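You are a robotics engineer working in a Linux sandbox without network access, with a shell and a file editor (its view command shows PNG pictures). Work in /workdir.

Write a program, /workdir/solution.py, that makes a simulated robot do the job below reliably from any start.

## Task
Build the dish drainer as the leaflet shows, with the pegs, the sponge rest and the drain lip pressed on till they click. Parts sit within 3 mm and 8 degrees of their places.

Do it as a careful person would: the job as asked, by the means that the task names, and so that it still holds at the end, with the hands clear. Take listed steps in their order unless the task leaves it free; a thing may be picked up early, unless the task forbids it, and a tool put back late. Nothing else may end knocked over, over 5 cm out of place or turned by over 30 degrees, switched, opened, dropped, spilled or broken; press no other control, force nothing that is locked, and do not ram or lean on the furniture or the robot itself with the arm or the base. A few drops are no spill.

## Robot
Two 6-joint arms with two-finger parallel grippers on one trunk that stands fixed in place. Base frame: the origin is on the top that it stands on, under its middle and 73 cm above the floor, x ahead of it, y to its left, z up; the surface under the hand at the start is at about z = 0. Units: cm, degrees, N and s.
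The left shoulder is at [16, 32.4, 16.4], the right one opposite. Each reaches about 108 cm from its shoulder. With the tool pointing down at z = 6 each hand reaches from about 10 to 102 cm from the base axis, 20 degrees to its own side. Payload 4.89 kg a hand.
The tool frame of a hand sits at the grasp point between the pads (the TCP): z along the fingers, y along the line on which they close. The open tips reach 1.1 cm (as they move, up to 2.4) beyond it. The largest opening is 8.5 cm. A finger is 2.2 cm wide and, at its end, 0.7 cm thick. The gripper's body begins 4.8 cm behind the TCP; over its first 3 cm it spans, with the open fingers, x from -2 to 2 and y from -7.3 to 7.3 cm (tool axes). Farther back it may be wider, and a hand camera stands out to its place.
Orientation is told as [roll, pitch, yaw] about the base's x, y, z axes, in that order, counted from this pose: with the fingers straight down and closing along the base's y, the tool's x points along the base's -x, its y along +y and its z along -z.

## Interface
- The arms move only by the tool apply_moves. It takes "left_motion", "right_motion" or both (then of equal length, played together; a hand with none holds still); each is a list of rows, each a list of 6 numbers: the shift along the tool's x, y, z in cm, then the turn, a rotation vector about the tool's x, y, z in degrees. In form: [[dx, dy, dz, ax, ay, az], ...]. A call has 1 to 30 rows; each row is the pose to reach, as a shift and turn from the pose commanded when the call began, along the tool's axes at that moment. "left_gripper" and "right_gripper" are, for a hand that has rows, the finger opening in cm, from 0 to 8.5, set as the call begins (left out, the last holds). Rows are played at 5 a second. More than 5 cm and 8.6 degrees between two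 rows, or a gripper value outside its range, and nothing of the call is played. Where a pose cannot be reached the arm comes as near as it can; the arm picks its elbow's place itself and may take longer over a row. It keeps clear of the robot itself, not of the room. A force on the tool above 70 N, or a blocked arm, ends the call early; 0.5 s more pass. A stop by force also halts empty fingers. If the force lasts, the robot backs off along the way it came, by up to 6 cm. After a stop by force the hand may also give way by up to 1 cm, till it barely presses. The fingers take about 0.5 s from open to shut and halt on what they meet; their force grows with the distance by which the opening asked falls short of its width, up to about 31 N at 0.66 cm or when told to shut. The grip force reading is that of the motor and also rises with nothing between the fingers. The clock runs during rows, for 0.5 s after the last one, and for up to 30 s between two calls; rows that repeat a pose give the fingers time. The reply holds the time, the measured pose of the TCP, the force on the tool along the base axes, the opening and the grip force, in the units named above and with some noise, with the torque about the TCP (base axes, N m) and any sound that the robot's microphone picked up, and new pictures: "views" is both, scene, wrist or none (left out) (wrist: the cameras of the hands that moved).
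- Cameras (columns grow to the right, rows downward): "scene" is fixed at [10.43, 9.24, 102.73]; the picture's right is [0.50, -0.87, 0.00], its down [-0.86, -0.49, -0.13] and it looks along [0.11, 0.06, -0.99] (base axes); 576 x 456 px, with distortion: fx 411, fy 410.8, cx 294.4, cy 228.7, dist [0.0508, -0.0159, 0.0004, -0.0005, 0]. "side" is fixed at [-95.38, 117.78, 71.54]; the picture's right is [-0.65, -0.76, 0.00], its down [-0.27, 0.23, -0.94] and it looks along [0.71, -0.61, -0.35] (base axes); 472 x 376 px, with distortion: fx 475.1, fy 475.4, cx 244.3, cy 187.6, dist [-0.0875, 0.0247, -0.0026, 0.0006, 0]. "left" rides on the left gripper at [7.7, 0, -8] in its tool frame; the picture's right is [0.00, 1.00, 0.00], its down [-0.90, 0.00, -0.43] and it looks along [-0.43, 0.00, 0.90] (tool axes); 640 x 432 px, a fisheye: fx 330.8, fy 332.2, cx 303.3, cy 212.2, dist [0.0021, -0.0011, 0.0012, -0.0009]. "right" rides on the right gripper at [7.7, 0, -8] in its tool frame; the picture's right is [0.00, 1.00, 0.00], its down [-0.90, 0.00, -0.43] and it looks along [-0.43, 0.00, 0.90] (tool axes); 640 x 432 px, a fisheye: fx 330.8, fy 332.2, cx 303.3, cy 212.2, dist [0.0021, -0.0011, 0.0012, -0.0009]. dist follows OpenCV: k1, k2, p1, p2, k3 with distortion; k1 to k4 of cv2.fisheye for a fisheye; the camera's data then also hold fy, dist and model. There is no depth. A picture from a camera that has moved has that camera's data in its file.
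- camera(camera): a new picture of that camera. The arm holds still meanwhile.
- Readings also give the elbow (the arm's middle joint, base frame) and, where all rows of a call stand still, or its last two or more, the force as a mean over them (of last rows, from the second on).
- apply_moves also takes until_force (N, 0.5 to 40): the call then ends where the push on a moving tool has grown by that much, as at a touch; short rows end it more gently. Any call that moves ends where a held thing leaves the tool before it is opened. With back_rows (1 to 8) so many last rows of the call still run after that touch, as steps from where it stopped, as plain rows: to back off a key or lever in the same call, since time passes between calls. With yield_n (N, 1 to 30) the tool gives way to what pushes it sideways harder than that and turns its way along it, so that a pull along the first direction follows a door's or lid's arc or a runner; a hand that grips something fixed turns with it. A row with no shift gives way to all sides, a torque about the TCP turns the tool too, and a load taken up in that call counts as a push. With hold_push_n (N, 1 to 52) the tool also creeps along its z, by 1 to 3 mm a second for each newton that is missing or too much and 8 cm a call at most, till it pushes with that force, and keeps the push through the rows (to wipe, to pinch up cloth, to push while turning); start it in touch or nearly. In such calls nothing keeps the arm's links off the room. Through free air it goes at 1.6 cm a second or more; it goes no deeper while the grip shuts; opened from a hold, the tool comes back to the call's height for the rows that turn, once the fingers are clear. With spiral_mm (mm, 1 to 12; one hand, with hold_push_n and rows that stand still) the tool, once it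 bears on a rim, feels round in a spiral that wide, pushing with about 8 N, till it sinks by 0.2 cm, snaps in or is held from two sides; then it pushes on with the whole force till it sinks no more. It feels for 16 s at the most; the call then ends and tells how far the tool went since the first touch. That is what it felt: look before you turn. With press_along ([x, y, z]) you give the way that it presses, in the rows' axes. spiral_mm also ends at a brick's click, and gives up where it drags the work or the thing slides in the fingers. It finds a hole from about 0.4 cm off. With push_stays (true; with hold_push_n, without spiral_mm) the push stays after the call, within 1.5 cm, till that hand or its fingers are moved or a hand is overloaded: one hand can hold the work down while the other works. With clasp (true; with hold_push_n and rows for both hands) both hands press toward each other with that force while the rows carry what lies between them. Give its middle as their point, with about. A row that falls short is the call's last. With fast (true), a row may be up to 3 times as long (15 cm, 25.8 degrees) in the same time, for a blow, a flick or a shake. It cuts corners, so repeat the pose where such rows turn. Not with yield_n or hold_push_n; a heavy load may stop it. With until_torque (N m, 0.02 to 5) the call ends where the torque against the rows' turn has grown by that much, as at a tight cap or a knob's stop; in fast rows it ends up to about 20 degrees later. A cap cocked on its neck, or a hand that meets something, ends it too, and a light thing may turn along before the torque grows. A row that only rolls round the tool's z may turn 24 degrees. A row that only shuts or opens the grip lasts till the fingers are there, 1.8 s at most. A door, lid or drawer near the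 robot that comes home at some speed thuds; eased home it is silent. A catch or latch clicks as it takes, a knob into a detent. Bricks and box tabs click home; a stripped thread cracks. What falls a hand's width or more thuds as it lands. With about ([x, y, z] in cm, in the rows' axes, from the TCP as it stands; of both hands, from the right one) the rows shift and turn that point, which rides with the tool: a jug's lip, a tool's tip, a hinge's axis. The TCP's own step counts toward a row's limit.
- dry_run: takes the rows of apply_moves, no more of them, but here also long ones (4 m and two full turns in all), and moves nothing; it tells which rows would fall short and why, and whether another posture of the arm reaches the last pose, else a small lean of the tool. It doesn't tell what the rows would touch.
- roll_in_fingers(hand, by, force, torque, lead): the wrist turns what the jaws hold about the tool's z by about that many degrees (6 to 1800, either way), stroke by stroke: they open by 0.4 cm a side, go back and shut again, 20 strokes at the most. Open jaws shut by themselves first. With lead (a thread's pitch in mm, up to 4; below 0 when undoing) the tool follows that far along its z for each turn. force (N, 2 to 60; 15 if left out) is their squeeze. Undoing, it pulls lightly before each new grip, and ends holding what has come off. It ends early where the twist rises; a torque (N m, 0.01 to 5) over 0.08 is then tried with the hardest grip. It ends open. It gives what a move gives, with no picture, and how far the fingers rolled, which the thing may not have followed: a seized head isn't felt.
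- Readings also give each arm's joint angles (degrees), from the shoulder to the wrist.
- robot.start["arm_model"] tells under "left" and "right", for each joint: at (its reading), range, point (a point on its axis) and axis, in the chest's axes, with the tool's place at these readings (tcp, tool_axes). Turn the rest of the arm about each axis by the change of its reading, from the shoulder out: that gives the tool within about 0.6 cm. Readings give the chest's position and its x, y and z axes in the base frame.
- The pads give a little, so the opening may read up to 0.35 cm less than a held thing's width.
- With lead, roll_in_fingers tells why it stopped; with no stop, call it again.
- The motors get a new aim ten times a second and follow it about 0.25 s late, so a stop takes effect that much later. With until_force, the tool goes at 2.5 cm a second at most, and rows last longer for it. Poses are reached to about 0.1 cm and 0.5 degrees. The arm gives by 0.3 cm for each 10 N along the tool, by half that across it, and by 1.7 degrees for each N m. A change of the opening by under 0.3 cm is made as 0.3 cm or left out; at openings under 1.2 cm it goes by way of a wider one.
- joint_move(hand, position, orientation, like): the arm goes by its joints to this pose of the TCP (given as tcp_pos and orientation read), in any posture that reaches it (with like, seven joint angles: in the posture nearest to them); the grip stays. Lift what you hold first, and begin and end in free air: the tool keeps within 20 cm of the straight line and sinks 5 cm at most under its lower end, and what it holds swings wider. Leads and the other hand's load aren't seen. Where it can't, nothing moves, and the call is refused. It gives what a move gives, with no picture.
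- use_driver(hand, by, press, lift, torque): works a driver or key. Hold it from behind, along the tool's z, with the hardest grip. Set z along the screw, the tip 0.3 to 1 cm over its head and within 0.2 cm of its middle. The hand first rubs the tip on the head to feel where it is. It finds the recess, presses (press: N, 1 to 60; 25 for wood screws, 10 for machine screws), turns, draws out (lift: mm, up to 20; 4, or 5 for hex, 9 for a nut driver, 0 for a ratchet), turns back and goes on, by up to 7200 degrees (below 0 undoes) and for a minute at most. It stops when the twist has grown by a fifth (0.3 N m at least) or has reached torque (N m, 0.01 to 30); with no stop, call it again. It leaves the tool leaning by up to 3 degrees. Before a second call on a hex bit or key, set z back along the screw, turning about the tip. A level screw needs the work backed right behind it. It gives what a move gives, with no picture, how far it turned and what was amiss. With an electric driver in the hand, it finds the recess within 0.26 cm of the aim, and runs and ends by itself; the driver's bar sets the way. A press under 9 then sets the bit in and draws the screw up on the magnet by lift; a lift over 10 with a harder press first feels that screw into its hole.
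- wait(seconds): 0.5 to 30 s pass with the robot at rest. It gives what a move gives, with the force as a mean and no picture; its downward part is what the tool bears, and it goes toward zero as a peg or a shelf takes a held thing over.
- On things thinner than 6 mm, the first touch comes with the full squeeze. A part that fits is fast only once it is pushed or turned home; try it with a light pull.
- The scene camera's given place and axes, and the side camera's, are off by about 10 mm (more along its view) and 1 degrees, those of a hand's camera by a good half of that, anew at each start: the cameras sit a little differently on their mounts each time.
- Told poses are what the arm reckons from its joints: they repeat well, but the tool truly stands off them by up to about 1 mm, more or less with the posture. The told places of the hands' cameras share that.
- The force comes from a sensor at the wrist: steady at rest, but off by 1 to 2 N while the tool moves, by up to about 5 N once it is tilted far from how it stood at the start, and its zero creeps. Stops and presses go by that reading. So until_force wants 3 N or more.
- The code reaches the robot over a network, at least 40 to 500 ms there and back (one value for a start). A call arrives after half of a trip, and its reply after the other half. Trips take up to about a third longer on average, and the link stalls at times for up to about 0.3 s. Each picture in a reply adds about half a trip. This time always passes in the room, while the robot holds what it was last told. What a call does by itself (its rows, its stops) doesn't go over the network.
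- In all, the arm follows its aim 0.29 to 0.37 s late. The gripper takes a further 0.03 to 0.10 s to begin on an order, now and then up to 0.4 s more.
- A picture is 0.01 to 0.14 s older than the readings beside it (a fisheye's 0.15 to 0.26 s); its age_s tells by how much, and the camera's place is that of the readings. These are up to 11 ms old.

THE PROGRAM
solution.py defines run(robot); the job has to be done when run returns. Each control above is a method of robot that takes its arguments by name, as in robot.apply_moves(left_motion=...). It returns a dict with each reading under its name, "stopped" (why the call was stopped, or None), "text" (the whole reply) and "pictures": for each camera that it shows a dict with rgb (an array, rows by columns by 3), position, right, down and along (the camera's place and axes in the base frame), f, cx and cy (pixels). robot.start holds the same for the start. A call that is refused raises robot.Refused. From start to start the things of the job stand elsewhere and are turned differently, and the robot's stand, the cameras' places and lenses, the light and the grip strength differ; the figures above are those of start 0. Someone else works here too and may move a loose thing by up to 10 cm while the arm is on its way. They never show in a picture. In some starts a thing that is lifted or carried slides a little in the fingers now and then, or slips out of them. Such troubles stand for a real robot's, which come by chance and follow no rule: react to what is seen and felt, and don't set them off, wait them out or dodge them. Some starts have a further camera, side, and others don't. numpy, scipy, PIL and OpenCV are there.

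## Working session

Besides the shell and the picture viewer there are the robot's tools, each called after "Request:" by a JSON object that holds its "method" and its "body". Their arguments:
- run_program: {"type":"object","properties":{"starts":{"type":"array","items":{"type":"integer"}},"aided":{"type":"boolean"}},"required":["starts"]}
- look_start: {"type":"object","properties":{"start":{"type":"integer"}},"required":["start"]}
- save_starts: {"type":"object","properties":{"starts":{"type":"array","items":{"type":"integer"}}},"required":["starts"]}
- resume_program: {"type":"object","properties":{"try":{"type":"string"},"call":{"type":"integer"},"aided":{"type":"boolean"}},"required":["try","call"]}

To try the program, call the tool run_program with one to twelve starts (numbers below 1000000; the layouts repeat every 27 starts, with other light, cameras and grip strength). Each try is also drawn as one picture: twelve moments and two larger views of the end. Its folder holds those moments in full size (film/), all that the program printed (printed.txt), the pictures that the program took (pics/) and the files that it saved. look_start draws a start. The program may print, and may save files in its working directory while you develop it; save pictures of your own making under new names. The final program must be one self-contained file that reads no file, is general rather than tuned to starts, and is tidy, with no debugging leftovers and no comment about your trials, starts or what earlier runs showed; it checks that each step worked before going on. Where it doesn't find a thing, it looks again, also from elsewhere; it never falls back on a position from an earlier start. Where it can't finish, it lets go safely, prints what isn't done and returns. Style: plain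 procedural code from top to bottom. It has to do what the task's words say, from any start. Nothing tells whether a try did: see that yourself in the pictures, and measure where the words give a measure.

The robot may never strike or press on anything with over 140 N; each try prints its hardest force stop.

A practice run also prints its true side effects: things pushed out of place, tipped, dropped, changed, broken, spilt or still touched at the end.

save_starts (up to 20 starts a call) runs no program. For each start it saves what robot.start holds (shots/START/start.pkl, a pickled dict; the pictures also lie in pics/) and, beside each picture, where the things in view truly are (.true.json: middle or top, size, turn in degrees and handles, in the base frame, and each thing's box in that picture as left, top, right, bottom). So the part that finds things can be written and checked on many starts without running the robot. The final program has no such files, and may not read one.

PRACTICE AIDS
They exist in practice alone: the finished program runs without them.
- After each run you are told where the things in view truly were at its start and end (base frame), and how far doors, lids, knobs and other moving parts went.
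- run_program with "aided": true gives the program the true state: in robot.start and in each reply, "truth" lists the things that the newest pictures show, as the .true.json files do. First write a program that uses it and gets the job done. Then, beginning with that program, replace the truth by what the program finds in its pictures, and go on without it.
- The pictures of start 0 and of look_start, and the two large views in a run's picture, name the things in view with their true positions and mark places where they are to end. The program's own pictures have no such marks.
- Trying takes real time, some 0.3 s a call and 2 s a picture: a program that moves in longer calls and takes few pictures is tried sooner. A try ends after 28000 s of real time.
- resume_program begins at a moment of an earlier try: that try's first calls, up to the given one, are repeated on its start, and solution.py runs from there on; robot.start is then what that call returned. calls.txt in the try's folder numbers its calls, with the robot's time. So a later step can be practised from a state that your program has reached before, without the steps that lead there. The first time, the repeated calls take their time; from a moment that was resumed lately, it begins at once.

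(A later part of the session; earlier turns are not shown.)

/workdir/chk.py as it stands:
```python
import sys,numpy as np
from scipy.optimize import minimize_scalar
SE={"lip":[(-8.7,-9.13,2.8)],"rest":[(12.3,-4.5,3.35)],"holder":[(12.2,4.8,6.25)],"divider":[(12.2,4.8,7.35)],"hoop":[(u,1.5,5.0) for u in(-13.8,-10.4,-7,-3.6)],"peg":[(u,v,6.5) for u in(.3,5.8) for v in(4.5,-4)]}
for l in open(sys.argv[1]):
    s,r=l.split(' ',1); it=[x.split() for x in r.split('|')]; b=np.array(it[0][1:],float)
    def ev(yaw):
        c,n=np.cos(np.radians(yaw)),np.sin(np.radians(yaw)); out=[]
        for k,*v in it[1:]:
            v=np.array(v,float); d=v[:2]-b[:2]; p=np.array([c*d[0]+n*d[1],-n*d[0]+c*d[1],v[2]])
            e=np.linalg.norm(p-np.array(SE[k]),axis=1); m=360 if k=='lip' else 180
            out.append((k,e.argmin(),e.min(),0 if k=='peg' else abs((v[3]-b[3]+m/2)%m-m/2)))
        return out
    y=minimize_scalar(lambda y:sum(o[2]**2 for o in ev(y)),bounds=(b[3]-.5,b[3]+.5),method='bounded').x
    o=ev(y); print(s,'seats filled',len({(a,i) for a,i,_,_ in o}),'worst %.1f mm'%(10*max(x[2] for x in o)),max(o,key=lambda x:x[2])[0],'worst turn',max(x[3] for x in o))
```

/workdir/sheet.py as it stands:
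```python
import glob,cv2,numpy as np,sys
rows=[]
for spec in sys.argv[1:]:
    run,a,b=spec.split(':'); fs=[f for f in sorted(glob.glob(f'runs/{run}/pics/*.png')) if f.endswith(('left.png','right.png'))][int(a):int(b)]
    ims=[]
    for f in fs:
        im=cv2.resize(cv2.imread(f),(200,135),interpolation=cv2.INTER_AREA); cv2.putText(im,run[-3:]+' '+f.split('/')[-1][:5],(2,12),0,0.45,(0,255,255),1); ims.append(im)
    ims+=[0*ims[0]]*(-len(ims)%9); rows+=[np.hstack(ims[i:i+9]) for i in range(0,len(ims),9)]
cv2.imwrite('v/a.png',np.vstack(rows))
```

```bash
cd /workdir && cat > ends37.txt <<'E'
124 base 29.2 10.9 1.5 -94|hoop 31.0 14.3 5.0 85|hoop 31.2 17.7 5.0 86|hoop 31.6 21.2 5.0 86|hoop 31.8 24.5 5.0 -94|holder 33.1 -1.7 6.3 -94|divider 33.1 -1.8 7.4 -94|peg 33.3 4.7 6.5 0|peg 33.7 10.2 6.5 0|peg 24.8 5.4 6.5 0|peg 25.3 10.8 6.5 0|rest 23.8 -1.0 3.4 86|lip 20.7 20.2 2.8 -94
125 base 24.1 4.7 1.5 -6|hoop 20.7 6.6 5.0 174|hoop 17.3 7.0 5.0 174|hoop 13.9 7.3 5.0 174|hoop 10.5 7.7 5.0 174|holder 36.7 8.2 6.3 -6|divider 36.8 8.3 7.4 -6|peg 29.5 0.1 6.5 0|peg 24.1 0.7 6.5 0|peg 30.4 8.6 6.5 0|peg 24.9 9.1 6.5 0|rest 35.8 -1.0 3.4 174|lip 14.5 -3.5 2.8 -6
126 base 18.2 19.1 1.5 -175|hoop 32.0 18.7 5.0 -175|hoop 28.6 18.4 5.0 -175|hoop 25.2 18.1 5.0 -175|hoop 21.9 17.9 5.0 -175|holder 6.4 13.4 6.3 5|divider 6.4 13.5 7.4 -175|peg 18.2 14.6 6.5 0|peg 12.8 14.1 6.5 0|peg 17.6 23.1 6.5 0|peg 12.1 22.6 6.5 0|rest 5.7 22.6 3.4 -175|lip 26.1 29.0 2.8 -176
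127 base 19.4 5.2 1.5 77|hoop 16.4 -1.3 5.0 -103|hoop 17.2 2.0 5.0 -103|hoop 15.6 -4.6 5.0 -103|hoop 14.8 -7.9 5.0 -103|holder 17.6 18.1 6.3 -103|divider 17.7 18.2 7.4 77|peg 23.4 4.5 6.5 0|peg 24.7 9.9 6.5 0|peg 15.2 6.5 6.5 0|peg 16.4 11.8 6.5 0|rest 26.6 16.0 3.4 77|lip 26.4 -5.4 2.8 77
130 base 26.8 16.7 1.5 -151|hoop 39.6 22.2 5.0 -151|hoop 36.7 20.4 5.0 -150|hoop 33.7 18.8 5.0 -150|hoop 30.7 17.1 5.0 -151|holder 18.5 6.5 6.3 -150|divider 18.6 6.5 7.4 30|peg 28.8 12.6 6.5 0|peg 24.0 9.9 6.5 0|peg 24.6 20.0 6.5 0|peg 19.9 17.3 6.5 0|rest 14.0 14.6 3.4 30|lip 29.9 29.0 2.8 -151
132 base 23.8 6.8 1.5 179|hoop 37.6 5.0 5.0 179|hoop 34.2 5.1 5.0 179|hoop 30.8 5.2 5.0 179|hoop 27.4 5.3 5.0 179|holder 11.6 2.2 6.3 179|divider 11.6 2.3 7.4 -1|peg 23.5 2.3 6.5 0|peg 18.0 2.4 6.5 0|peg 23.7 10.8 6.5 0|peg 18.2 10.9 6.5 0|rest 11.7 11.6 3.4 -180|lip 32.7 15.9 2.8 178
135 base 16.4 20.5 1.5 15|hoop 2.7 18.4 5.0 -165|hoop 6.0 19.3 5.0 -165|hoop 9.3 20.1 5.0 -165|hoop 12.6 21.0 5.0 -166|holder 27.1 28.2 6.3 -165|divider 27.1 28.1 7.4 15|peg 23.1 18.0 6.5 0|peg 17.8 16.7 6.5 0|peg 20.9 26.3 6.5 0|peg 15.6 24.9 6.5 0|rest 29.4 19.2 3.4 -165|lip 10.4 9.3 2.8 15
136 base 31.9 15.8 1.5 -89|hoop 33.4 19.4 5.0 -89|hoop 33.3 22.8 5.0 -90|hoop 33.3 26.2 5.0 -89|hoop 33.3 29.6 5.0 -89|holder 36.9 3.6 6.3 91|divider 36.9 3.7 7.4 -89|peg 36.4 10.0 6.5 0|peg 36.4 15.5 6.5 0|peg 28.0 9.9 6.5 0|peg 27.9 15.4 6.5 0|rest 27.5 3.5 3.4 -90|lip 22.5 24.4 2.8 -89
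139 base 22.5 -0.5 1.5 -121|hoop 25.7 1.8 5.0 59|hoop 27.4 4.8 5.0 59|hoop 29.1 7.6 5.0 -121|hoop 30.9 10.6 5.0 -121|holder 20.4 -13.5 6.3 -121|divider 20.4 -13.5 7.4 -121|peg 26.2 -3.1 6.5 0|peg 19.0 1.3 6.5 0|peg 16.1 -3.5 6.5 0|peg 23.4 -7.8 6.5 0|rest 12.4 -8.7 3.4 -120|lip 19.0 11.7 2.8 -121
144 base 24.3 -10.7 1.5 -97|hoop 27.0 -0.6 5.0 83|hoop 27.5 2.8 5.0 -97|hoop 26.6 -4.0 5.0 -97|hoop 26.2 -7.3 5.0 -97|holder 27.7 -23.5 6.3 83|divider 27.7 -23.5 7.4 -97|peg 28.8 -11.6 6.5 0|peg 20.3 -10.6 6.5 0|peg 28.2 -17.0 6.5 0|peg 19.7 -16.1 6.5 0|rest 18.4 -22.3 3.4 83|lip 16.1 -1.0 2.8 -97
149 base 18.3 -3.7 1.5 82|hoop 16.3 -7.1 5.0 -98|hoop 15.8 -10.4 5.0 -98|hoop 15.4 -13.8 5.0 -98|hoop 14.9 -17.2 5.0 -98|holder 15.3 9.0 6.3 -98|divider 15.2 9.0 7.4 -98|peg 23.0 1.5 6.5 0|peg 22.3 -4.0 6.5 0|peg 14.6 2.9 6.5 0|peg 13.9 -2.8 6.5 0|rest 24.4 7.8 3.4 82|lip 26.2 -13.6 2.8 82
E
python chk.py ends37.txt; ls runs/037_start149/pics/*.png | wc -l; python sheet.py 037_start149:18:117
```

```text
124 seats filled 12 worst 1.8 mm divider worst turn 1.0
125 seats filled 12 worst 1.3 mm divider worst turn 0.0
126 seats filled 12 worst 1.5 mm divider worst turn 1.0
127 seats filled 12 worst 1.6 mm divider worst turn 0.0
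130 seats filled 12 worst 1.4 mm hoop worst turn 1.0
132 seats filled 12 worst 1.4 mm rest worst turn 1.0
135 seats filled 12 worst 2.0 mm lip worst turn 1.0
136 seats filled 12 worst 1.7 mm lip worst turn 1.0
139 seats filled 12 worst 1.1 mm lip worst turn 1.0
144 seats filled 12 worst 1.4 mm divider worst turn 0.0
149 seats filled 12 worst 2.4 mm peg worst turn 0.0
127
```

View /workdir/v/a.png

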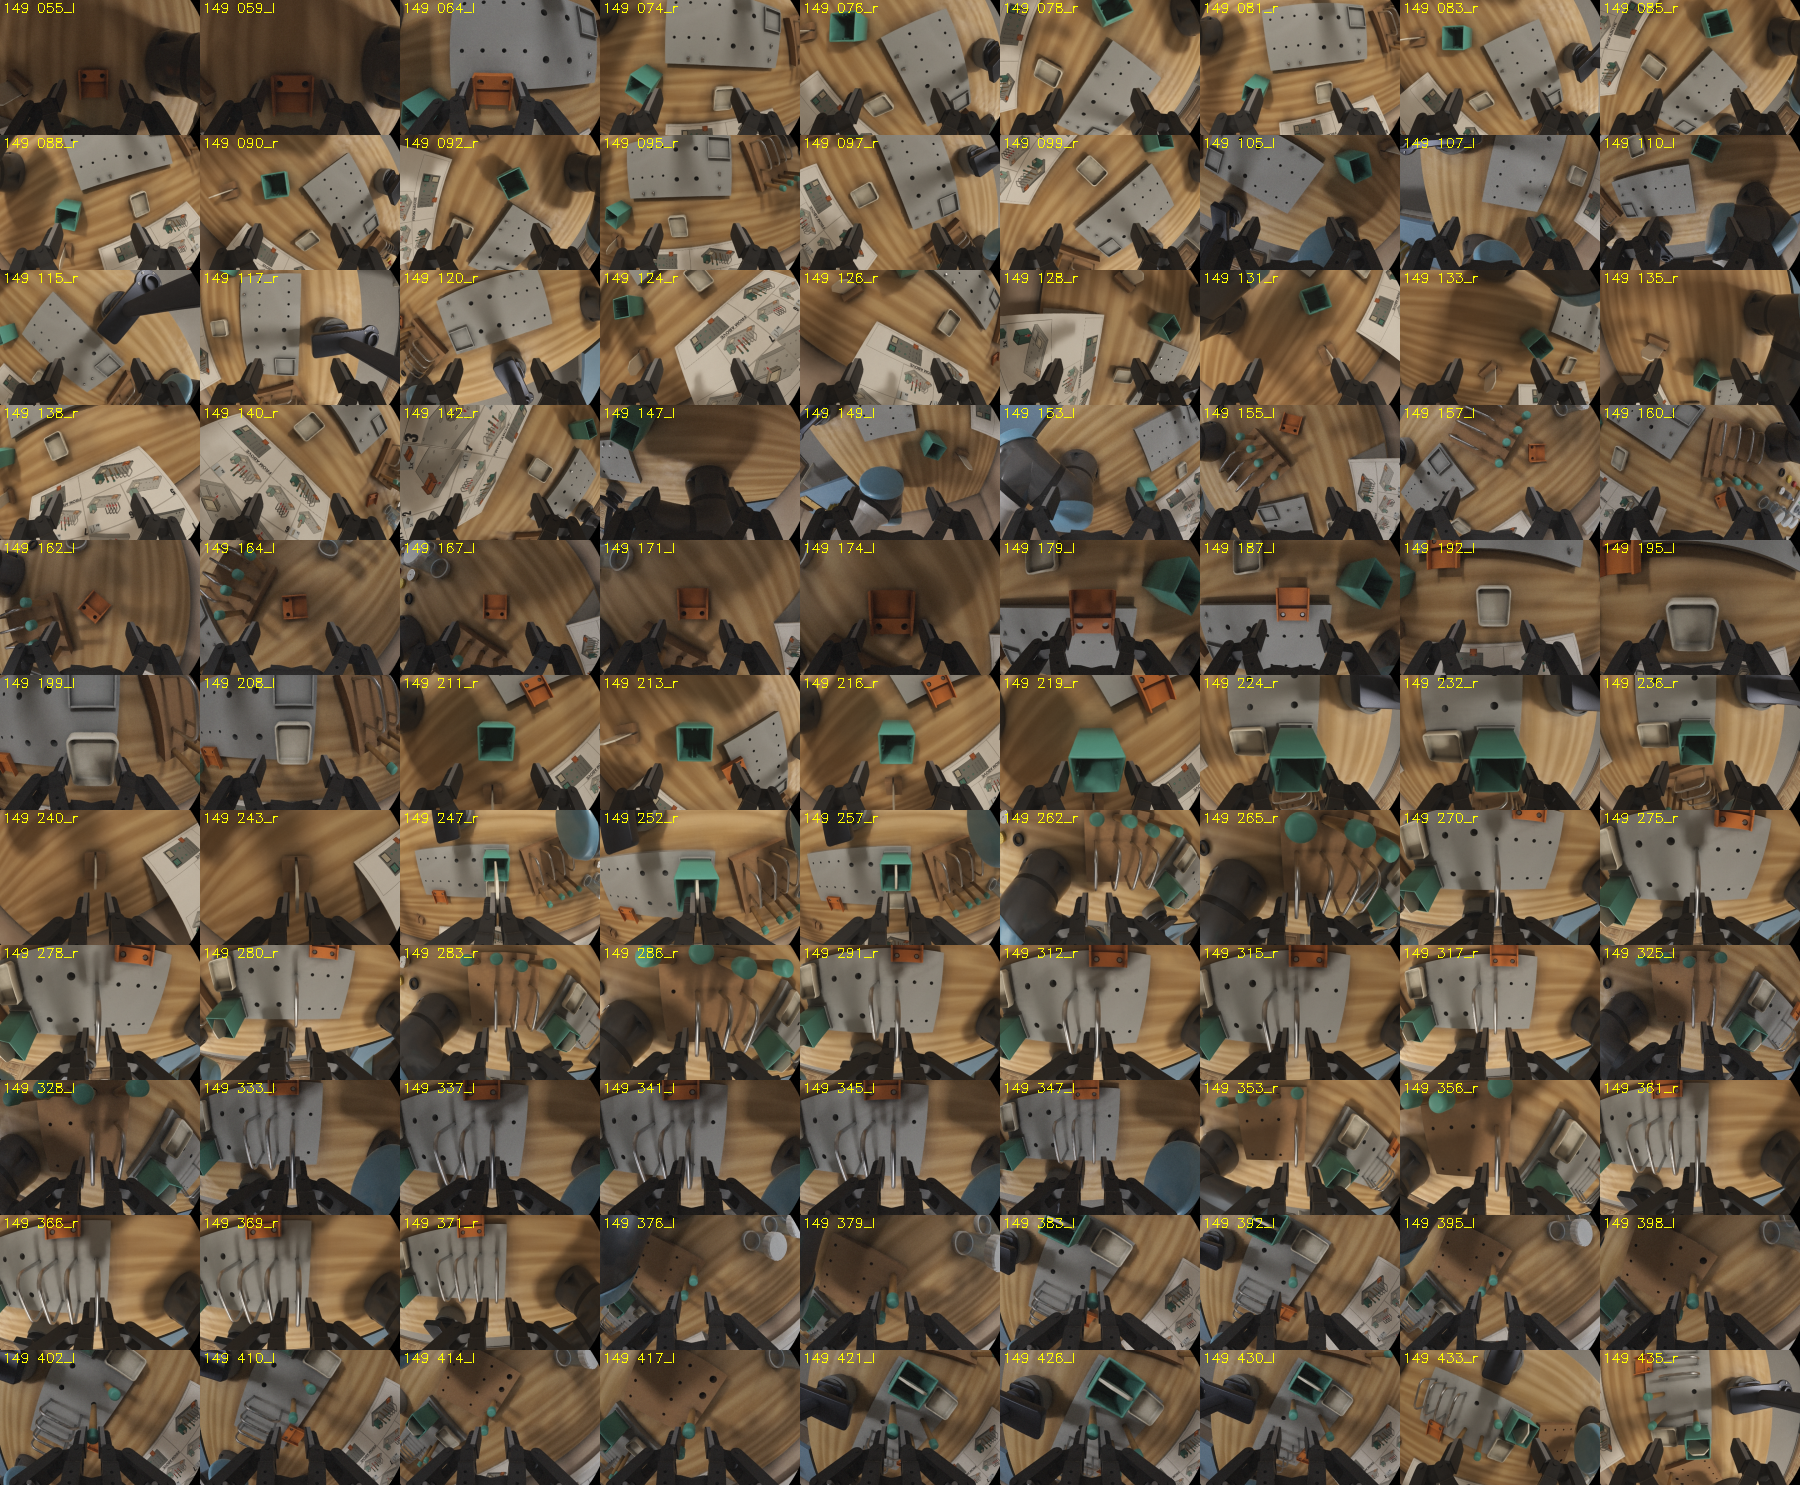

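```bash
cd /workdir && cmp solution.py final_v12.py && echo same && ls && ls -d */037* 2>/dev/null; wc -l solution.py
```

```text
same
an.py
ba.py
ba2.py
cal8.pkl
cal8b.pkl
chk.py
cl.py
dev.py
drop_tail.py
dry.pkl
e1.py
e2.py
e3.py
edit.py
ends34.txt
ends35.txt
ends37.txt
exp_tail.py
explib.py
final_v10.py
final_v11.py
final_v12.py
geo.py
hunts_029.pkl
hunts_030.pkl
hunts_032.pkl
inj2.py
inj_tail.py
lay.py
lg.py
meas.py
meas2.py
meas3.py
mk.py
mk.sh
mont.py
mount8.pkl
o1.txt
o2.txt
pics
pk0.pkl
pk1.pkl
runs
sheet.py
shots
show.py
solution.py
src
src_v1
src_v10
src_v11
src_v12
src_v2
src_v3
src_v4
src_v5
src_v6
src_v7
src_v8
src_v9
start0
t1.py
t10.py
t11.py
t12.py
t13.py
t14.py
t15.py
t16.py
t17.py
t18.py
t19.py
t2.py
t20.py
t21.py
t22.py
t23.py
t24.py
t25.py
t26.py
t27.py
t28.py
t29.py
t3.py
t30.py
t30b.py
t31.py
t32.py
t33.py
t34.py
t35.py
t36.py
t37.py
t38.py
t39.py
t4.py
t40.py
t41.py
t42.py
t43.py
t44.py
t45.py
t46.py
t47.py
t48.py
t49.py
t5.py
t50.py
t51.py
t52.py
t53.py
t54.py
t55.py
t56.py
t57.py
t58.py
t59.py
t6.py
t7.py
t8.py
t9.py
tab.py
tail.py
v
vis0.py
x_tip.py
xlib.py
runs/037_start124
runs/037_start125
runs/037_start126
runs/037_start127
runs/037_start130
runs/037_start132
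runs/037_start135
runs/037_start136
runs/037_start139
runs/037_start144
runs/037_start149
2010 solution.py
```

```bash
cd /workdir && cat runs/037_start149/printed.txt | tail -30; sed -n '405,445p' runs/037_start149/calls.txt | cut -c1-260; ls runs/037_start149; grep -n "^def " solution.py
```

```text
Trying again, as the lip slipped out of the fingers.
The dish drainer is built.
405 1218.7 s apply_moves
406 1222.8 s apply_moves
407 1225.3 s apply_moves
408 1227.4 s apply_moves
409 1229.3 s apply_moves
410 1230.3 s apply_moves
411 1235.2 s apply_moves
412 1236.3 s apply_moves
413 1240.3 s apply_moves
414 1241.4 s apply_moves
415 1245.5 s apply_moves
416 1246.6 s apply_moves
417 1260.8 s apply_moves
calls.txt
film
film.png
pics
printed.txt
solution.py
17:def frame(position=(0, 0, 0), turn=(0, 0, 0)):
25:def level(x, y, z, yaw=0.0):
29:def inverse(pose):
33:def moved(pose, points):
37:def carried_along(poses, points):
41:def as_row(pose):
45:def distance_between(pose, other):
51:def yaw_of(pose):
55:def tilt_of(pose):
59:def unit(vectors):
63:def wrapped(angle):
73:def line(start, end, facing=(0, 0, 0), radius=0.0, step=0.35):
80:def rod(start, end, radius, step=0.35):
84:def ring(x, y, z, radius, outward=0, count=12):
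90:def rim(x, y, z, half_x, half_y, corner=0.15, step=0.35):
98:def posts(half_x, half_y, low, high):
102:def box(x, y, half_x, half_y, low, high):
106:def box_edges(low, high):
112:def shape(edges, solids=()):
119:def make_view(picture, tool, mount):
127:def project(view, points):
135:def sample(image, pixels):
140:def in_picture(view, pixels, margin=4):
146:def blocked(points, eye, solids):
157:def unhidden(view, points):
168:def outline(view, model, pose):
182:def match_edges(view, model, pose, reach):
201:def misfit(view, matches, pose):
218:def base_shape():
223:def lip_shape():
232:def rest_shape():
238:def holder_shape():
243:def divider_shape():
249:def hoop_shape():
258:def peg_shape():
264:def joined(members):
270:def block_shape(y, half_x, half_y, height):
274:def leaflet_shape():
292:def fingertip(gap):
297:def gripper_solids(gap):
312:def best_of(found):
317:def support(views, model, pose):
327:def refine(views, model, start, slack=ON_TABLE, reaches=(4, 2.5, 2), pivot=None):
347:def edge_field(view, blur):
360:def doubled(normals):
366:def blur_for(view, point, size):
371:def search(view, model, guess, radius, turns, step, keep=4):
396:def likeness(view, model, near, poses, fineness):
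407:def settle(views, model, pose, slack=(0.4, 0.4, 0.4, 6, 6, 6), pivot=None, burden=lambda poses: 0):
421:def calibrate(views, mount, base):
441:def tints(view):
454:def coloured(view, colour):
462:def colour_shares(view, colour, patches):
475:def seeds(view, colour, height, size):
497:def gripper_balls(gap):
508:def arm_model(hand, tools):
535:def ball_gaps(centres, radii, others, other_radii):
540:def box_gaps(centres, radii, obstacles):
551:def whole_arm(hand, tools, balls):
557:def clearance(hand, tools, gap, obstacles, other_tool, load=NO_LOAD):
567:def other_hand(hand):
571:def straight(start, end, step=4.4):
579:def turned(pose, turn):
584:def raised(pose, height):
588:def backed(tool, distance):
593:def crossing(hand, start, end, bow):
616:def route(hand, start, end, gap, obstacles, other_tool, load=NO_LOAD):
652:def tool_pose(job, hand):
658:def gap_of(job, hand):
662:def kind_of(name):
666:def carrier_of(job, name):
671:def riders(job, name):
675:def located(job):
680:def place_of(job, name):
685:def obstacles(job, without=()):
695:def holding(job, hand):
699:def held_place(job):
703:def part_balls(name, pose):
710:def load_of(job, hand):
716:def rows_for(job, hand, poses):
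727:def play(job, hand, poses, gap=None, **options):
748:def follow(job, hand, poses, gap=None):
756:def glide(job, hand, end, step=1.5):
760:def rise(job, hand, height):
765:def lowered(job, hand, goal, force=4, step=0.25):
770:def press(job, hand, force, rows=8, **options):
776:def set_fingers(job, hand, gap):
781:def in_reach(job, hand, ways):
790:def way_to(job, hand, end, other_tool, gap=0):
799:def travel(job, hand, end, gap=None):
806:def heading_of(job, hand):
811:def stance(hand, heading, reach, height, pitch=0):
816:def free_headings(job, hand, margin):
826:def parking_poses(job, hand):
834:def park(job, hand):
843:def stands_at(job, hand, pose):
847:def step_aside(job, hand, parked):
860:def look(job, hand):
869:def look_from(job, hand, ends):
882:def aimed(job, hand, point, distance, roll, pitch):
889:def nearer_hand(job, point):
893:def look_around(job, point, distance, rolls, hand=None):
917:def ensemble(job, name):
927:def veiled(job, view, name):
934:def echoes(name, pose):
939:def find(job, name, views):
960:def find_leaflet(views):
967:def recognise(job, names, views, merits):
977:def first_looks(job):
989:def survey(job, names, views):
1002:def find_again(job, name, near):
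1007:def calibrate_camera(job, hand):
1029:def locate(job, name, view, reach=1.5):
1042:def ribbing(view, pose):
1083:def grip_of(pose, lean, width):
1087:def grips(choices, most_lean):
1099:def lying_grips(job, name, place):
1120:def plans(job, name, source, targets, choices, hands=None):
1141:def placings(job, name, places, grip, swing):
1157:def choose(job, name, candidates):
1170:def seat_poses(job, name, spot):
1174:def standing_grips(name):
1178:def free_places(job, name, near):
1188:def good_places(job, name, spot, near):
1195:def meetings(job, name, held, targets, choices):
1237:def patch_of(kind):
1242:def clearness(views, kind, pose):
1250:def sitting(job, name, view):
1258:def seen_in_place(job, name, views):
1264:def cover(view, job, names):
1274:def unexplained(job, view, name):
1292:def novelty(views, model, pose):
1301:def evidence(views, grid, colour):
1318:def attitudes(kind):
1327:def heights_over(things, edges, poses):
1333:def plausibility(job, kind, blocks, pose):
1344:def mouth_shows(views, pose):
1357:def candidates(views, kind, spot):
1385:def hunt(job, name, views, spot, hints):
1407:def find_fallen(job, name, spot, near):
1447:def grasp(job, name, plan, place, rested):
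1460:def way_out(job, hand):
1471:def pick(job, name, plan):
1489:def carry(job, place):
1493:def release(job, on, pose):
1499:def set_down(job, place):
1508:def measure_held(job, view):
1522:def study_held(job, slack):
1529:def show_held(job):
1539:def align(job, on, seat, height):
1549:def height_over(job, on, seat):
1553:def aside(job, across, along):
1559:def feel_in(job, on, seat, depth, force):
1579:def tip_in(job, on, seat, depth, force):
1600:def peck_in(job, on, seat, depth, force):
1630:def insert(job, on, seat, depth, force):
1646:def lay_down(job):
1659:def put_back(job):
1670:def hand_over(job, targets, choices):
1697:def inspect_holder(job):
1711:def take_standing(job, name, spot):
1721:def shift(job, name, spot):
1731:def slide_out(job, name):
1755:def take_lying(job, name, spot):
1776:def fetch(job, name, spot):
1794:def straighten(job, name, hand, grip):
1804:def push_home(job, name, hand, grip):
1818:def return_to(job, name):
1830:def assemble(job, name, spot):
1851:def check_seat(job, name, views):
1866:def draw_back(job):
1880:def aim_anew(job):
1896:def recover(job, name, spot):
1919:def begin(robot):
1931:def take_stock(job):
1947:def fill_seat(job, names, spot):
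1968:def build(job):
1976:def review(job):
1989:def let_go(job):
2000:def run(robot):
```

```bash
cd /workdir; cat ends37.txt | tail -20
```

```text
124 base 29.2 10.9 1.5 -94|hoop 31.0 14.3 5.0 85|hoop 31.2 17.7 5.0 86|hoop 31.6 21.2 5.0 86|hoop 31.8 24.5 5.0 -94|holder 33.1 -1.7 6.3 -94|divider 33.1 -1.8 7.4 -94|peg 33.3 4.7 6.5 0|peg 33.7 10.2 6.5 0|peg 24.8 5.4 6.5 0|peg 25.3 10.8 6.5 0|rest 23.8 -1.0 3.4 86|lip 20.7 20.2 2.8 -94
125 base 24.1 4.7 1.5 -6|hoop 20.7 6.6 5.0 174|hoop 17.3 7.0 5.0 174|hoop 13.9 7.3 5.0 174|hoop 10.5 7.7 5.0 174|holder 36.7 8.2 6.3 -6|divider 36.8 8.3 7.4 -6|peg 29.5 0.1 6.5 0|peg 24.1 0.7 6.5 0|peg 30.4 8.6 6.5 0|peg 24.9 9.1 6.5 0|rest 35.8 -1.0 3.4 174|lip 14.5 -3.5 2.8 -6
126 base 18.2 19.1 1.5 -175|hoop 32.0 18.7 5.0 -175|hoop 28.6 18.4 5.0 -175|hoop 25.2 18.1 5.0 -175|hoop 21.9 17.9 5.0 -175|holder 6.4 13.4 6.3 5|divider 6.4 13.5 7.4 -175|peg 18.2 14.6 6.5 0|peg 12.8 14.1 6.5 0|peg 17.6 23.1 6.5 0|peg 12.1 22.6 6.5 0|rest 5.7 22.6 3.4 -175|lip 26.1 29.0 2.8 -176
127 base 19.4 5.2 1.5 77|hoop 16.4 -1.3 5.0 -103|hoop 17.2 2.0 5.0 -103|hoop 15.6 -4.6 5.0 -103|hoop 14.8 -7.9 5.0 -103|holder 17.6 18.1 6.3 -103|divider 17.7 18.2 7.4 77|peg 23.4 4.5 6.5 0|peg 24.7 9.9 6.5 0|peg 15.2 6.5 6.5 0|peg 16.4 11.8 6.5 0|rest 26.6 16.0 3.4 77|lip 26.4 -5.4 2.8 77
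130 base 26.8 16.7 1.5 -151|hoop 39.6 22.2 5.0 -151|hoop 36.7 20.4 5.0 -150|hoop 33.7 18.8 5.0 -150|hoop 30.7 17.1 5.0 -151|holder 18.5 6.5 6.3 -150|divider 18.6 6.5 7.4 30|peg 28.8 12.6 6.5 0|peg 24.0 9.9 6.5 0|peg 24.6 20.0 6.5 0|peg 19.9 17.3 6.5 0|rest 14.0 14.6 3.4 30|lip 29.9 29.0 2.8 -151
132 base 23.8 6.8 1.5 179|hoop 37.6 5.0 5.0 179|hoop 34.2 5.1 5.0 179|hoop 30.8 5.2 5.0 179|hoop 27.4 5.3 5.0 179|holder 11.6 2.2 6.3 179|divider 11.6 2.3 7.4 -1|peg 23.5 2.3 6.5 0|peg 18.0 2.4 6.5 0|peg 23.7 10.8 6.5 0|peg 18.2 10.9 6.5 0|rest 11.7 11.6 3.4 -180|lip 32.7 15.9 2.8 178
135 base 16.4 20.5 1.5 15|hoop 2.7 18.4 5.0 -165|hoop 6.0 19.3 5.0 -165|hoop 9.3 20.1 5.0 -165|hoop 12.6 21.0 5.0 -166|holder 27.1 28.2 6.3 -165|divider 27.1 28.1 7.4 15|peg 23.1 18.0 6.5 0|peg 17.8 16.7 6.5 0|peg 20.9 26.3 6.5 0|peg 15.6 24.9 6.5 0|rest 29.4 19.2 3.4 -165|lip 10.4 9.3 2.8 15
136 base 31.9 15.8 1.5 -89|hoop 33.4 19.4 5.0 -89|hoop 33.3 22.8 5.0 -90|hoop 33.3 26.2 5.0 -89|hoop 33.3 29.6 5.0 -89|holder 36.9 3.6 6.3 91|divider 36.9 3.7 7.4 -89|peg 36.4 10.0 6.5 0|peg 36.4 15.5 6.5 0|peg 28.0 9.9 6.5 0|peg 27.9 15.4 6.5 0|rest 27.5 3.5 3.4 -90|lip 22.5 24.4 2.8 -89
139 base 22.5 -0.5 1.5 -121|hoop 25.7 1.8 5.0 59|hoop 27.4 4.8 5.0 59|hoop 29.1 7.6 5.0 -121|hoop 30.9 10.6 5.0 -121|holder 20.4 -13.5 6.3 -121|divider 20.4 -13.5 7.4 -121|peg 26.2 -3.1 6.5 0|peg 19.0 1.3 6.5 0|peg 16.1 -3.5 6.5 0|peg 23.4 -7.8 6.5 0|rest 12.4 -8.7 3.4 -120|lip 19.0 11.7 2.8 -121
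144 base 24.3 -10.7 1.5 -97|hoop 27.0 -0.6 5.0 83|hoop 27.5 2.8 5.0 -97|hoop 26.6 -4.0 5.0 -97|hoop 26.2 -7.3 5.0 -97|holder 27.7 -23.5 6.3 83|divider 27.7 -23.5 7.4 -97|peg 28.8 -11.6 6.5 0|peg 20.3 -10.6 6.5 0|peg 28.2 -17.0 6.5 0|peg 19.7 -16.1 6.5 0|rest 18.4 -22.3 3.4 83|lip 16.1 -1.0 2.8 -97
149 base 18.3 -3.7 1.5 82|hoop 16.3 -7.1 5.0 -98|hoop 15.8 -10.4 5.0 -98|hoop 15.4 -13.8 5.0 -98|hoop 14.9 -17.2 5.0 -98|holder 15.3 9.0 6.3 -98|divider 15.2 9.0 7.4 -98|peg 23.0 1.5 6.5 0|peg 22.3 -4.0 6.5 0|peg 14.6 2.9 6.5 0|peg 13.9 -2.8 6.5 0|rest 24.4 7.8 3.4 82|lip 26.2 -13.6 2.8 82
```

```bash
cd /workdir && sed -n 1036,1082p solution.py; sed -n 1495,1660p solution.py
```

```text
    merit, pose = best_of((fit - min(0.33 + 0.15 * distance_between(guess, pose), 0.48), pose) for fit, pose in found)
    if merit > 0:
        job["things"][name]["pose"] = pose
    return merit > 0


def ribbing(view, pose):
    """How clearly ribs show in the middle of the holder's inner walls at +y and -y."""
    x, z = np.meshgrid(np.arange(-2, 2.01, 0.05), np.arange(6.4, 7.6, 0.05))
    eye, total = moved(inverse(pose), view["camera"][:3, 3]), 0
    for side in (1, -1):
        wall = moved(pose, np.dstack([x, np.full_like(x, side * 2.38), z]))
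        if side * eye[1] < 1.5 and unhidden(view, wall).all():
            profile = np.log(sample(view["image"], project(view, wall)).mean((0, 2)) + 10)[None]
            ripple = np.abs(cv2.GaussianBlur(profile, (0, 0), 1) - cv2.GaussianBlur(profile, (0, 0), 4))[0]
            total += ripple[np.abs(x[0]) < 0.75].mean() - ripple[(np.abs(x[0]) > 0.9) & (np.abs(x[0]) < 1.8)].mean()
    return total


# ---------------------------------------------------------------- planning a step

# Each grip: the closing direction about the part's z, the point between the pads, the part's width there.
GRIPS = {"lip": [(0, (0, 1.5, 1.3), 5.4)],
         "rest": [(0, (0, 0, 1.9), 5.6), (90, (0, 0, 1.9), 7.4)],
         "holder": [(0, (0, 0, 7.2), 5.6), (90, (0, 0, 7.2), 5.6)],
         "divider": [(0, (0, 0, 9.3), 0.4)],
         "hoop": [(0, (0, 0, 8.2), 0.6)],
         "peg": [(turn, (0, 0, 10.8), 1.6) for turn in (90, 60, 120)]}
# Grips that only serve to shift a part to a better spot.
SHIFTING_GRIPS = {"lip": [(90, (x, 0, 1.3), 5.7) for x in (2.3, -2.3)] + [(0, (x, -1, 1.5), 0.3) for x in (2.55, -2.55)],
                  "rest": [(0, (x, 0, 2.6), 0.25) for x in (2.67, -2.67)] + [(90, (0, y, 2.6), 0.25) for y in (3.57, -3.57)],
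                  "holder": []}
# Grips for a part that lies; they leave its top free for the other hand.
LYING_GRIPS = {"lip": [(90, (0, 0, 0.3), 5.7)] + [(0, (0, y, 0.8), 5.4) for y in (-1.7, 1.7)],
               "rest": [(0, (0, 0, 1.8), 5.6), (90, (0, 0, 1.8), 7.4)],
               "holder": [(turn, (0, 0, 2), 5.6) for turn in (0, 90)],
               "divider": [(90, (0, 0, z), 4.85) for z in (2.5, 4.5)] + [(0, (0, y, 3.5), 0.4) for y in (1.5, -1.5)],
               "hoop": [(turn, (0, y, z), 0.6) for turn in range(0, 180, 15) for y in (4.2, -4.2) for z in (1.8, 4)],
               "peg": [(turn, (0, 0, z), 1.2) for turn in range(0, 180, 15) for z in (2, 4, 6)]}
# Each seat: how far the part goes in from first touch, the force that presses it home, the turns that leave it alike.
FITS = {"lip": (0.85, 28, (0,)), "rest": (0.85, 28, (0, 180)), "holder": (0.87, 10, (0, 180)),
        "divider": (8.2, 10, (0, 180)), "hoop": (1.45, 10, (0, 180)), "peg": (1.4, 14, range(0, 360, 30))}
SEATS = {"lip": [(-8.7, -9.13, 2)], "rest": [(12.3, -4.5, 2)], "holder": [(12.2, 4.8, 2)], "divider": [(12.2, 4.8, 2.3)],
         "hoop": [(u, 1.5, 0.55) for u, _ in HOOP_HOLES[::2]], "peg": [(u, v, 0.6) for u, v in PEG_HOLES]}
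LIFT, HOVER = 5, 6


    job["things"][held["name"]] = {"on": on, "pose": pose}
    set_fingers(job, held["hand"], held["open"])


def set_down(job, place):
    """Put the held part on the table."""
    hand = job["held"]["hand"]
    carry(job, raised(place, 2.4))
    lowered(job, hand, raised(place, -0.8) @ inverse(job["held"]["pose"]))
    release(job, None, place)
    rise(job, hand, HOVER)


def measure_held(job, view):
    """Correct the part's pose in the fingers by the picture. A hoop can swing about its bar, the thicker parts can slide down."""
    held, tool, kind = job["held"], view["tool"], kind_of(job["held"]["name"])
    views, model = [dict(view, hidden=view["hidden"][:2])], SHAPES[kind]
    if kind == "hoop":
        model = {**model, "end on": 0.06}
        fits = [(0, refine(views, model, tool @ frame(turn=X * swing) @ held["pose"], IN_HAND[kind], (3, 2.5, 2), tool))
                for swing in range(-5, 6)]
    else:
        fits = [(0.12 * (slide > 0), refine(views, model, raised(tool @ held["pose"], -slide), IN_HAND[kind], (6, 4, 2.5, 2), tool))
                for slide in 0.4 * np.arange(1 if kind == "divider" else 5)]
    held["pose"] = inverse(tool) @ best_of((support(views, model, pose)[0] - doubt, pose) for doubt, pose in fits)[1]


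def study_held(job, slack):
    """Fit the part's pose in the fingers anew, to the pictures of both hands."""
    views = [dict(view, hidden=view["hidden"][:2]) for view in [look(job, hand) for hand in HANDS]]
    model, tool = SHAPES[kind_of(job["held"]["name"])], tool_pose(job, job["held"]["hand"])
    job["held"]["pose"] = inverse(tool) @ settle(views, model, held_place(job), slack, tool)


def show_held(job):
    """Hold the part up and let the other hand's camera see from the side how it sits in the fingers."""
    hand, other = job["held"]["hand"], other_hand(job["held"]["hand"])
    park(job, hand)
    middle, across = moved(held_place(job), SHAPES[kind_of(job["held"]["name"])]["middle"]), tool_pose(job, hand)[:3, 1]
    ends = [aimed(job, other, middle, distance, roll, pitch) for distance in (22, 28) for roll in range(-60, 61, 20) for pitch in (-45, -25)]
    if other in job["hands"] and look_from(job, other, sorted(ends, key=lambda end: -abs(across @ (end @ job["mounts"][other])[:3, 2]))):
        study_held(job, PINCHED)


def align(job, on, seat, height):
    """Look at the held part and the thing that takes it, and bring the part level over its seat."""
    hand = job["held"]["hand"]
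    view = look(job, hand)
    measure_held(job, view)
    if not locate(job, on, view):
        raise Trouble(f"the {on} is not where it was")
    glide(job, hand, raised(place_of(job, on) @ seat, height) @ inverse(job["held"]["pose"]), 1.0)


def height_over(job, on, seat):
    return (held_place(job) - place_of(job, on) @ seat)[2, 3]


def aside(job, across, along):
    """A level shift, across and along the pads of the hand that holds a part."""
    closing = tool_pose(job, job["held"]["hand"])[:3, 1]
    return frame((across * closing + along * np.cross(closing, Z)) * (1, 1, 0))


def feel_in(job, on, seat, depth, force):
    """Let the held part down into its seat, feeling round in a spiral where it bears on a rim; tells whether it went in."""
    hand = job["held"]["hand"]

    def entered():
        return "snap" in job["heard"] or height_over(job, on, seat) < max(depth - 2, 0.5 * depth)

    for probe in PROBES:
        align(job, on, seat, depth + 1)
        aim = aside(job, 0, probe) @ frame((place_of(job, on) @ seat - held_place(job))[:3, 3]) @ tool_pose(job, hand)
        follow(job, hand, [raised(aim, depth + 0.9)] * 2)
        lowered(job, hand, raised(aim, -0.5))
        if not entered():
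            press(job, hand, force, 3, spiral_mm=3)
        if entered():
            return True
        rise(job, hand, depth + 1.5 - height_over(job, on, seat))
    return False


def tip_in(job, on, seat, depth, force):
    """The same for a box in a tight collar: one corner dips in and feels for the two walls beside it, then the rest follows."""
    held, hand = job["held"], job["held"]["hand"]
    for probe in PROBES:
        align(job, on, seat, depth + 1)
        collar = aside(job, 0, probe) @ place_of(job, on) @ seat
        tipped = collar @ frame((0.35, 0.35, 0), 6 * unit(X - Y)) @ inverse(held["pose"])
        glide(job, hand, raised(tipped, depth + 0.9))
        lowered(job, hand, tipped, 3.5, 0.12)
        rim_height = height_over(job, on, seat)
        rise(job, hand, 0.12)
        for axis in collar[:3, :2].T:
            lowered(job, hand, frame(-0.8 * axis) @ tool_pose(job, hand), 3, 0.04)
        middle = (inverse(collar) @ held_place(job))[:2, 3] + 0.06
        lowered(job, hand, collar @ level(*middle, rim_height - 0.7) @ inverse(held["pose"]), 6, 0.12)
        if height_over(job, on, seat) < rim_height - 0.52:
            return True
        rise(job, hand, 1.5)
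    return False


def peck_in(job, on, seat, depth, force):
    """The same for a wire that sticks where it bears: light touches at spot after spot. It is measured beside its dark holes."""
    held, hand, inside = job["held"], job["held"]["hand"], max(0.45 * depth, depth - 0.8)

    def hover(across, along, clear):
        aim = aside(job, across, along) @ place_of(job, on) @ seat @ inverse(held["pose"])
        lifted = raised(tool_pose(job, hand), depth + clear - height_over(job, on, seat))
        follow(job, hand, straight(tool_pose(job, hand), lifted, 0.6) + [lifted] + [raised(aim, depth + clear)] * 2)
        return aim

    def touch(across, along, clear):
        lowered(job, hand, raised(hover(across, along, clear), -0.6), 3.5, 0.12)
        return height_over(job, on, seat)

    for first in range(1, len(PECKS), 8):
        hover(0, 0.9, 1.2)
        align(job, on, seat, depth + 1)
        if first == 1 and touch(0, 0, 1) < 0.25 * depth:
            return True
        flat = touch(0, 0.8, 1)
        held["pose"] = inverse(tool_pose(job, hand)) @ raised(held_place(job), depth - flat)
        for across, along in PECKS[:1] + PECKS[first:first + 8]:
            if inside < touch(across, along, 0.4) < depth - 0.2:
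                press(job, hand, force, 4)
            if height_over(job, on, seat) < inside:
                return True
    rise(job, hand, 1.5)
    return False


def insert(job, on, seat, depth, force):
    """Carry the held part to its seat on that thing, feel it in, press it home and let go."""
    name, hand = job["held"]["name"], job["held"]["hand"]
    carry(job, raised(place_of(job, on) @ seat, depth + 1.5))
    job["heard"] = ""
    if not {"hoop": peck_in, "holder": tip_in}.get(kind_of(name), feel_in)(job, on, seat, depth, force):
        raise Trouble(f"the {name} does not go in")
    if "snap" not in job["heard"] and not locate(job, on, look(job, hand), 0.3):
        rise(job, hand, depth)
        raise Trouble(f"the {on} has moved")
    press(job, hand, force)
    if "snap" in job["heard"]:
        job["clicked"].add(name)
    release(job, on, seat)


def lay_down(job):
    """Put the held part on a free place on the table."""
    name, part = job["held"]["name"], job["held"]["rested"]
    model = SHAPES[kind_of(name)]
    underside = np.r_[moved(part, model["middle"])[:2], moved(part, model["edges"][:, :3])[:, 2].min()]
    for place in free_places(job, name, held_place(job)[:3, 3]):
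        with suppress(Trouble):
            if job["held"]:
                set_down(job, frame(place - underside) @ part)
    if job["held"]:
        raise Trouble(f"there is no room to put the {name} down")


def put_back(job):
    """Return a part that is held by its top to its slot, if it has one; else put it on the table."""
```

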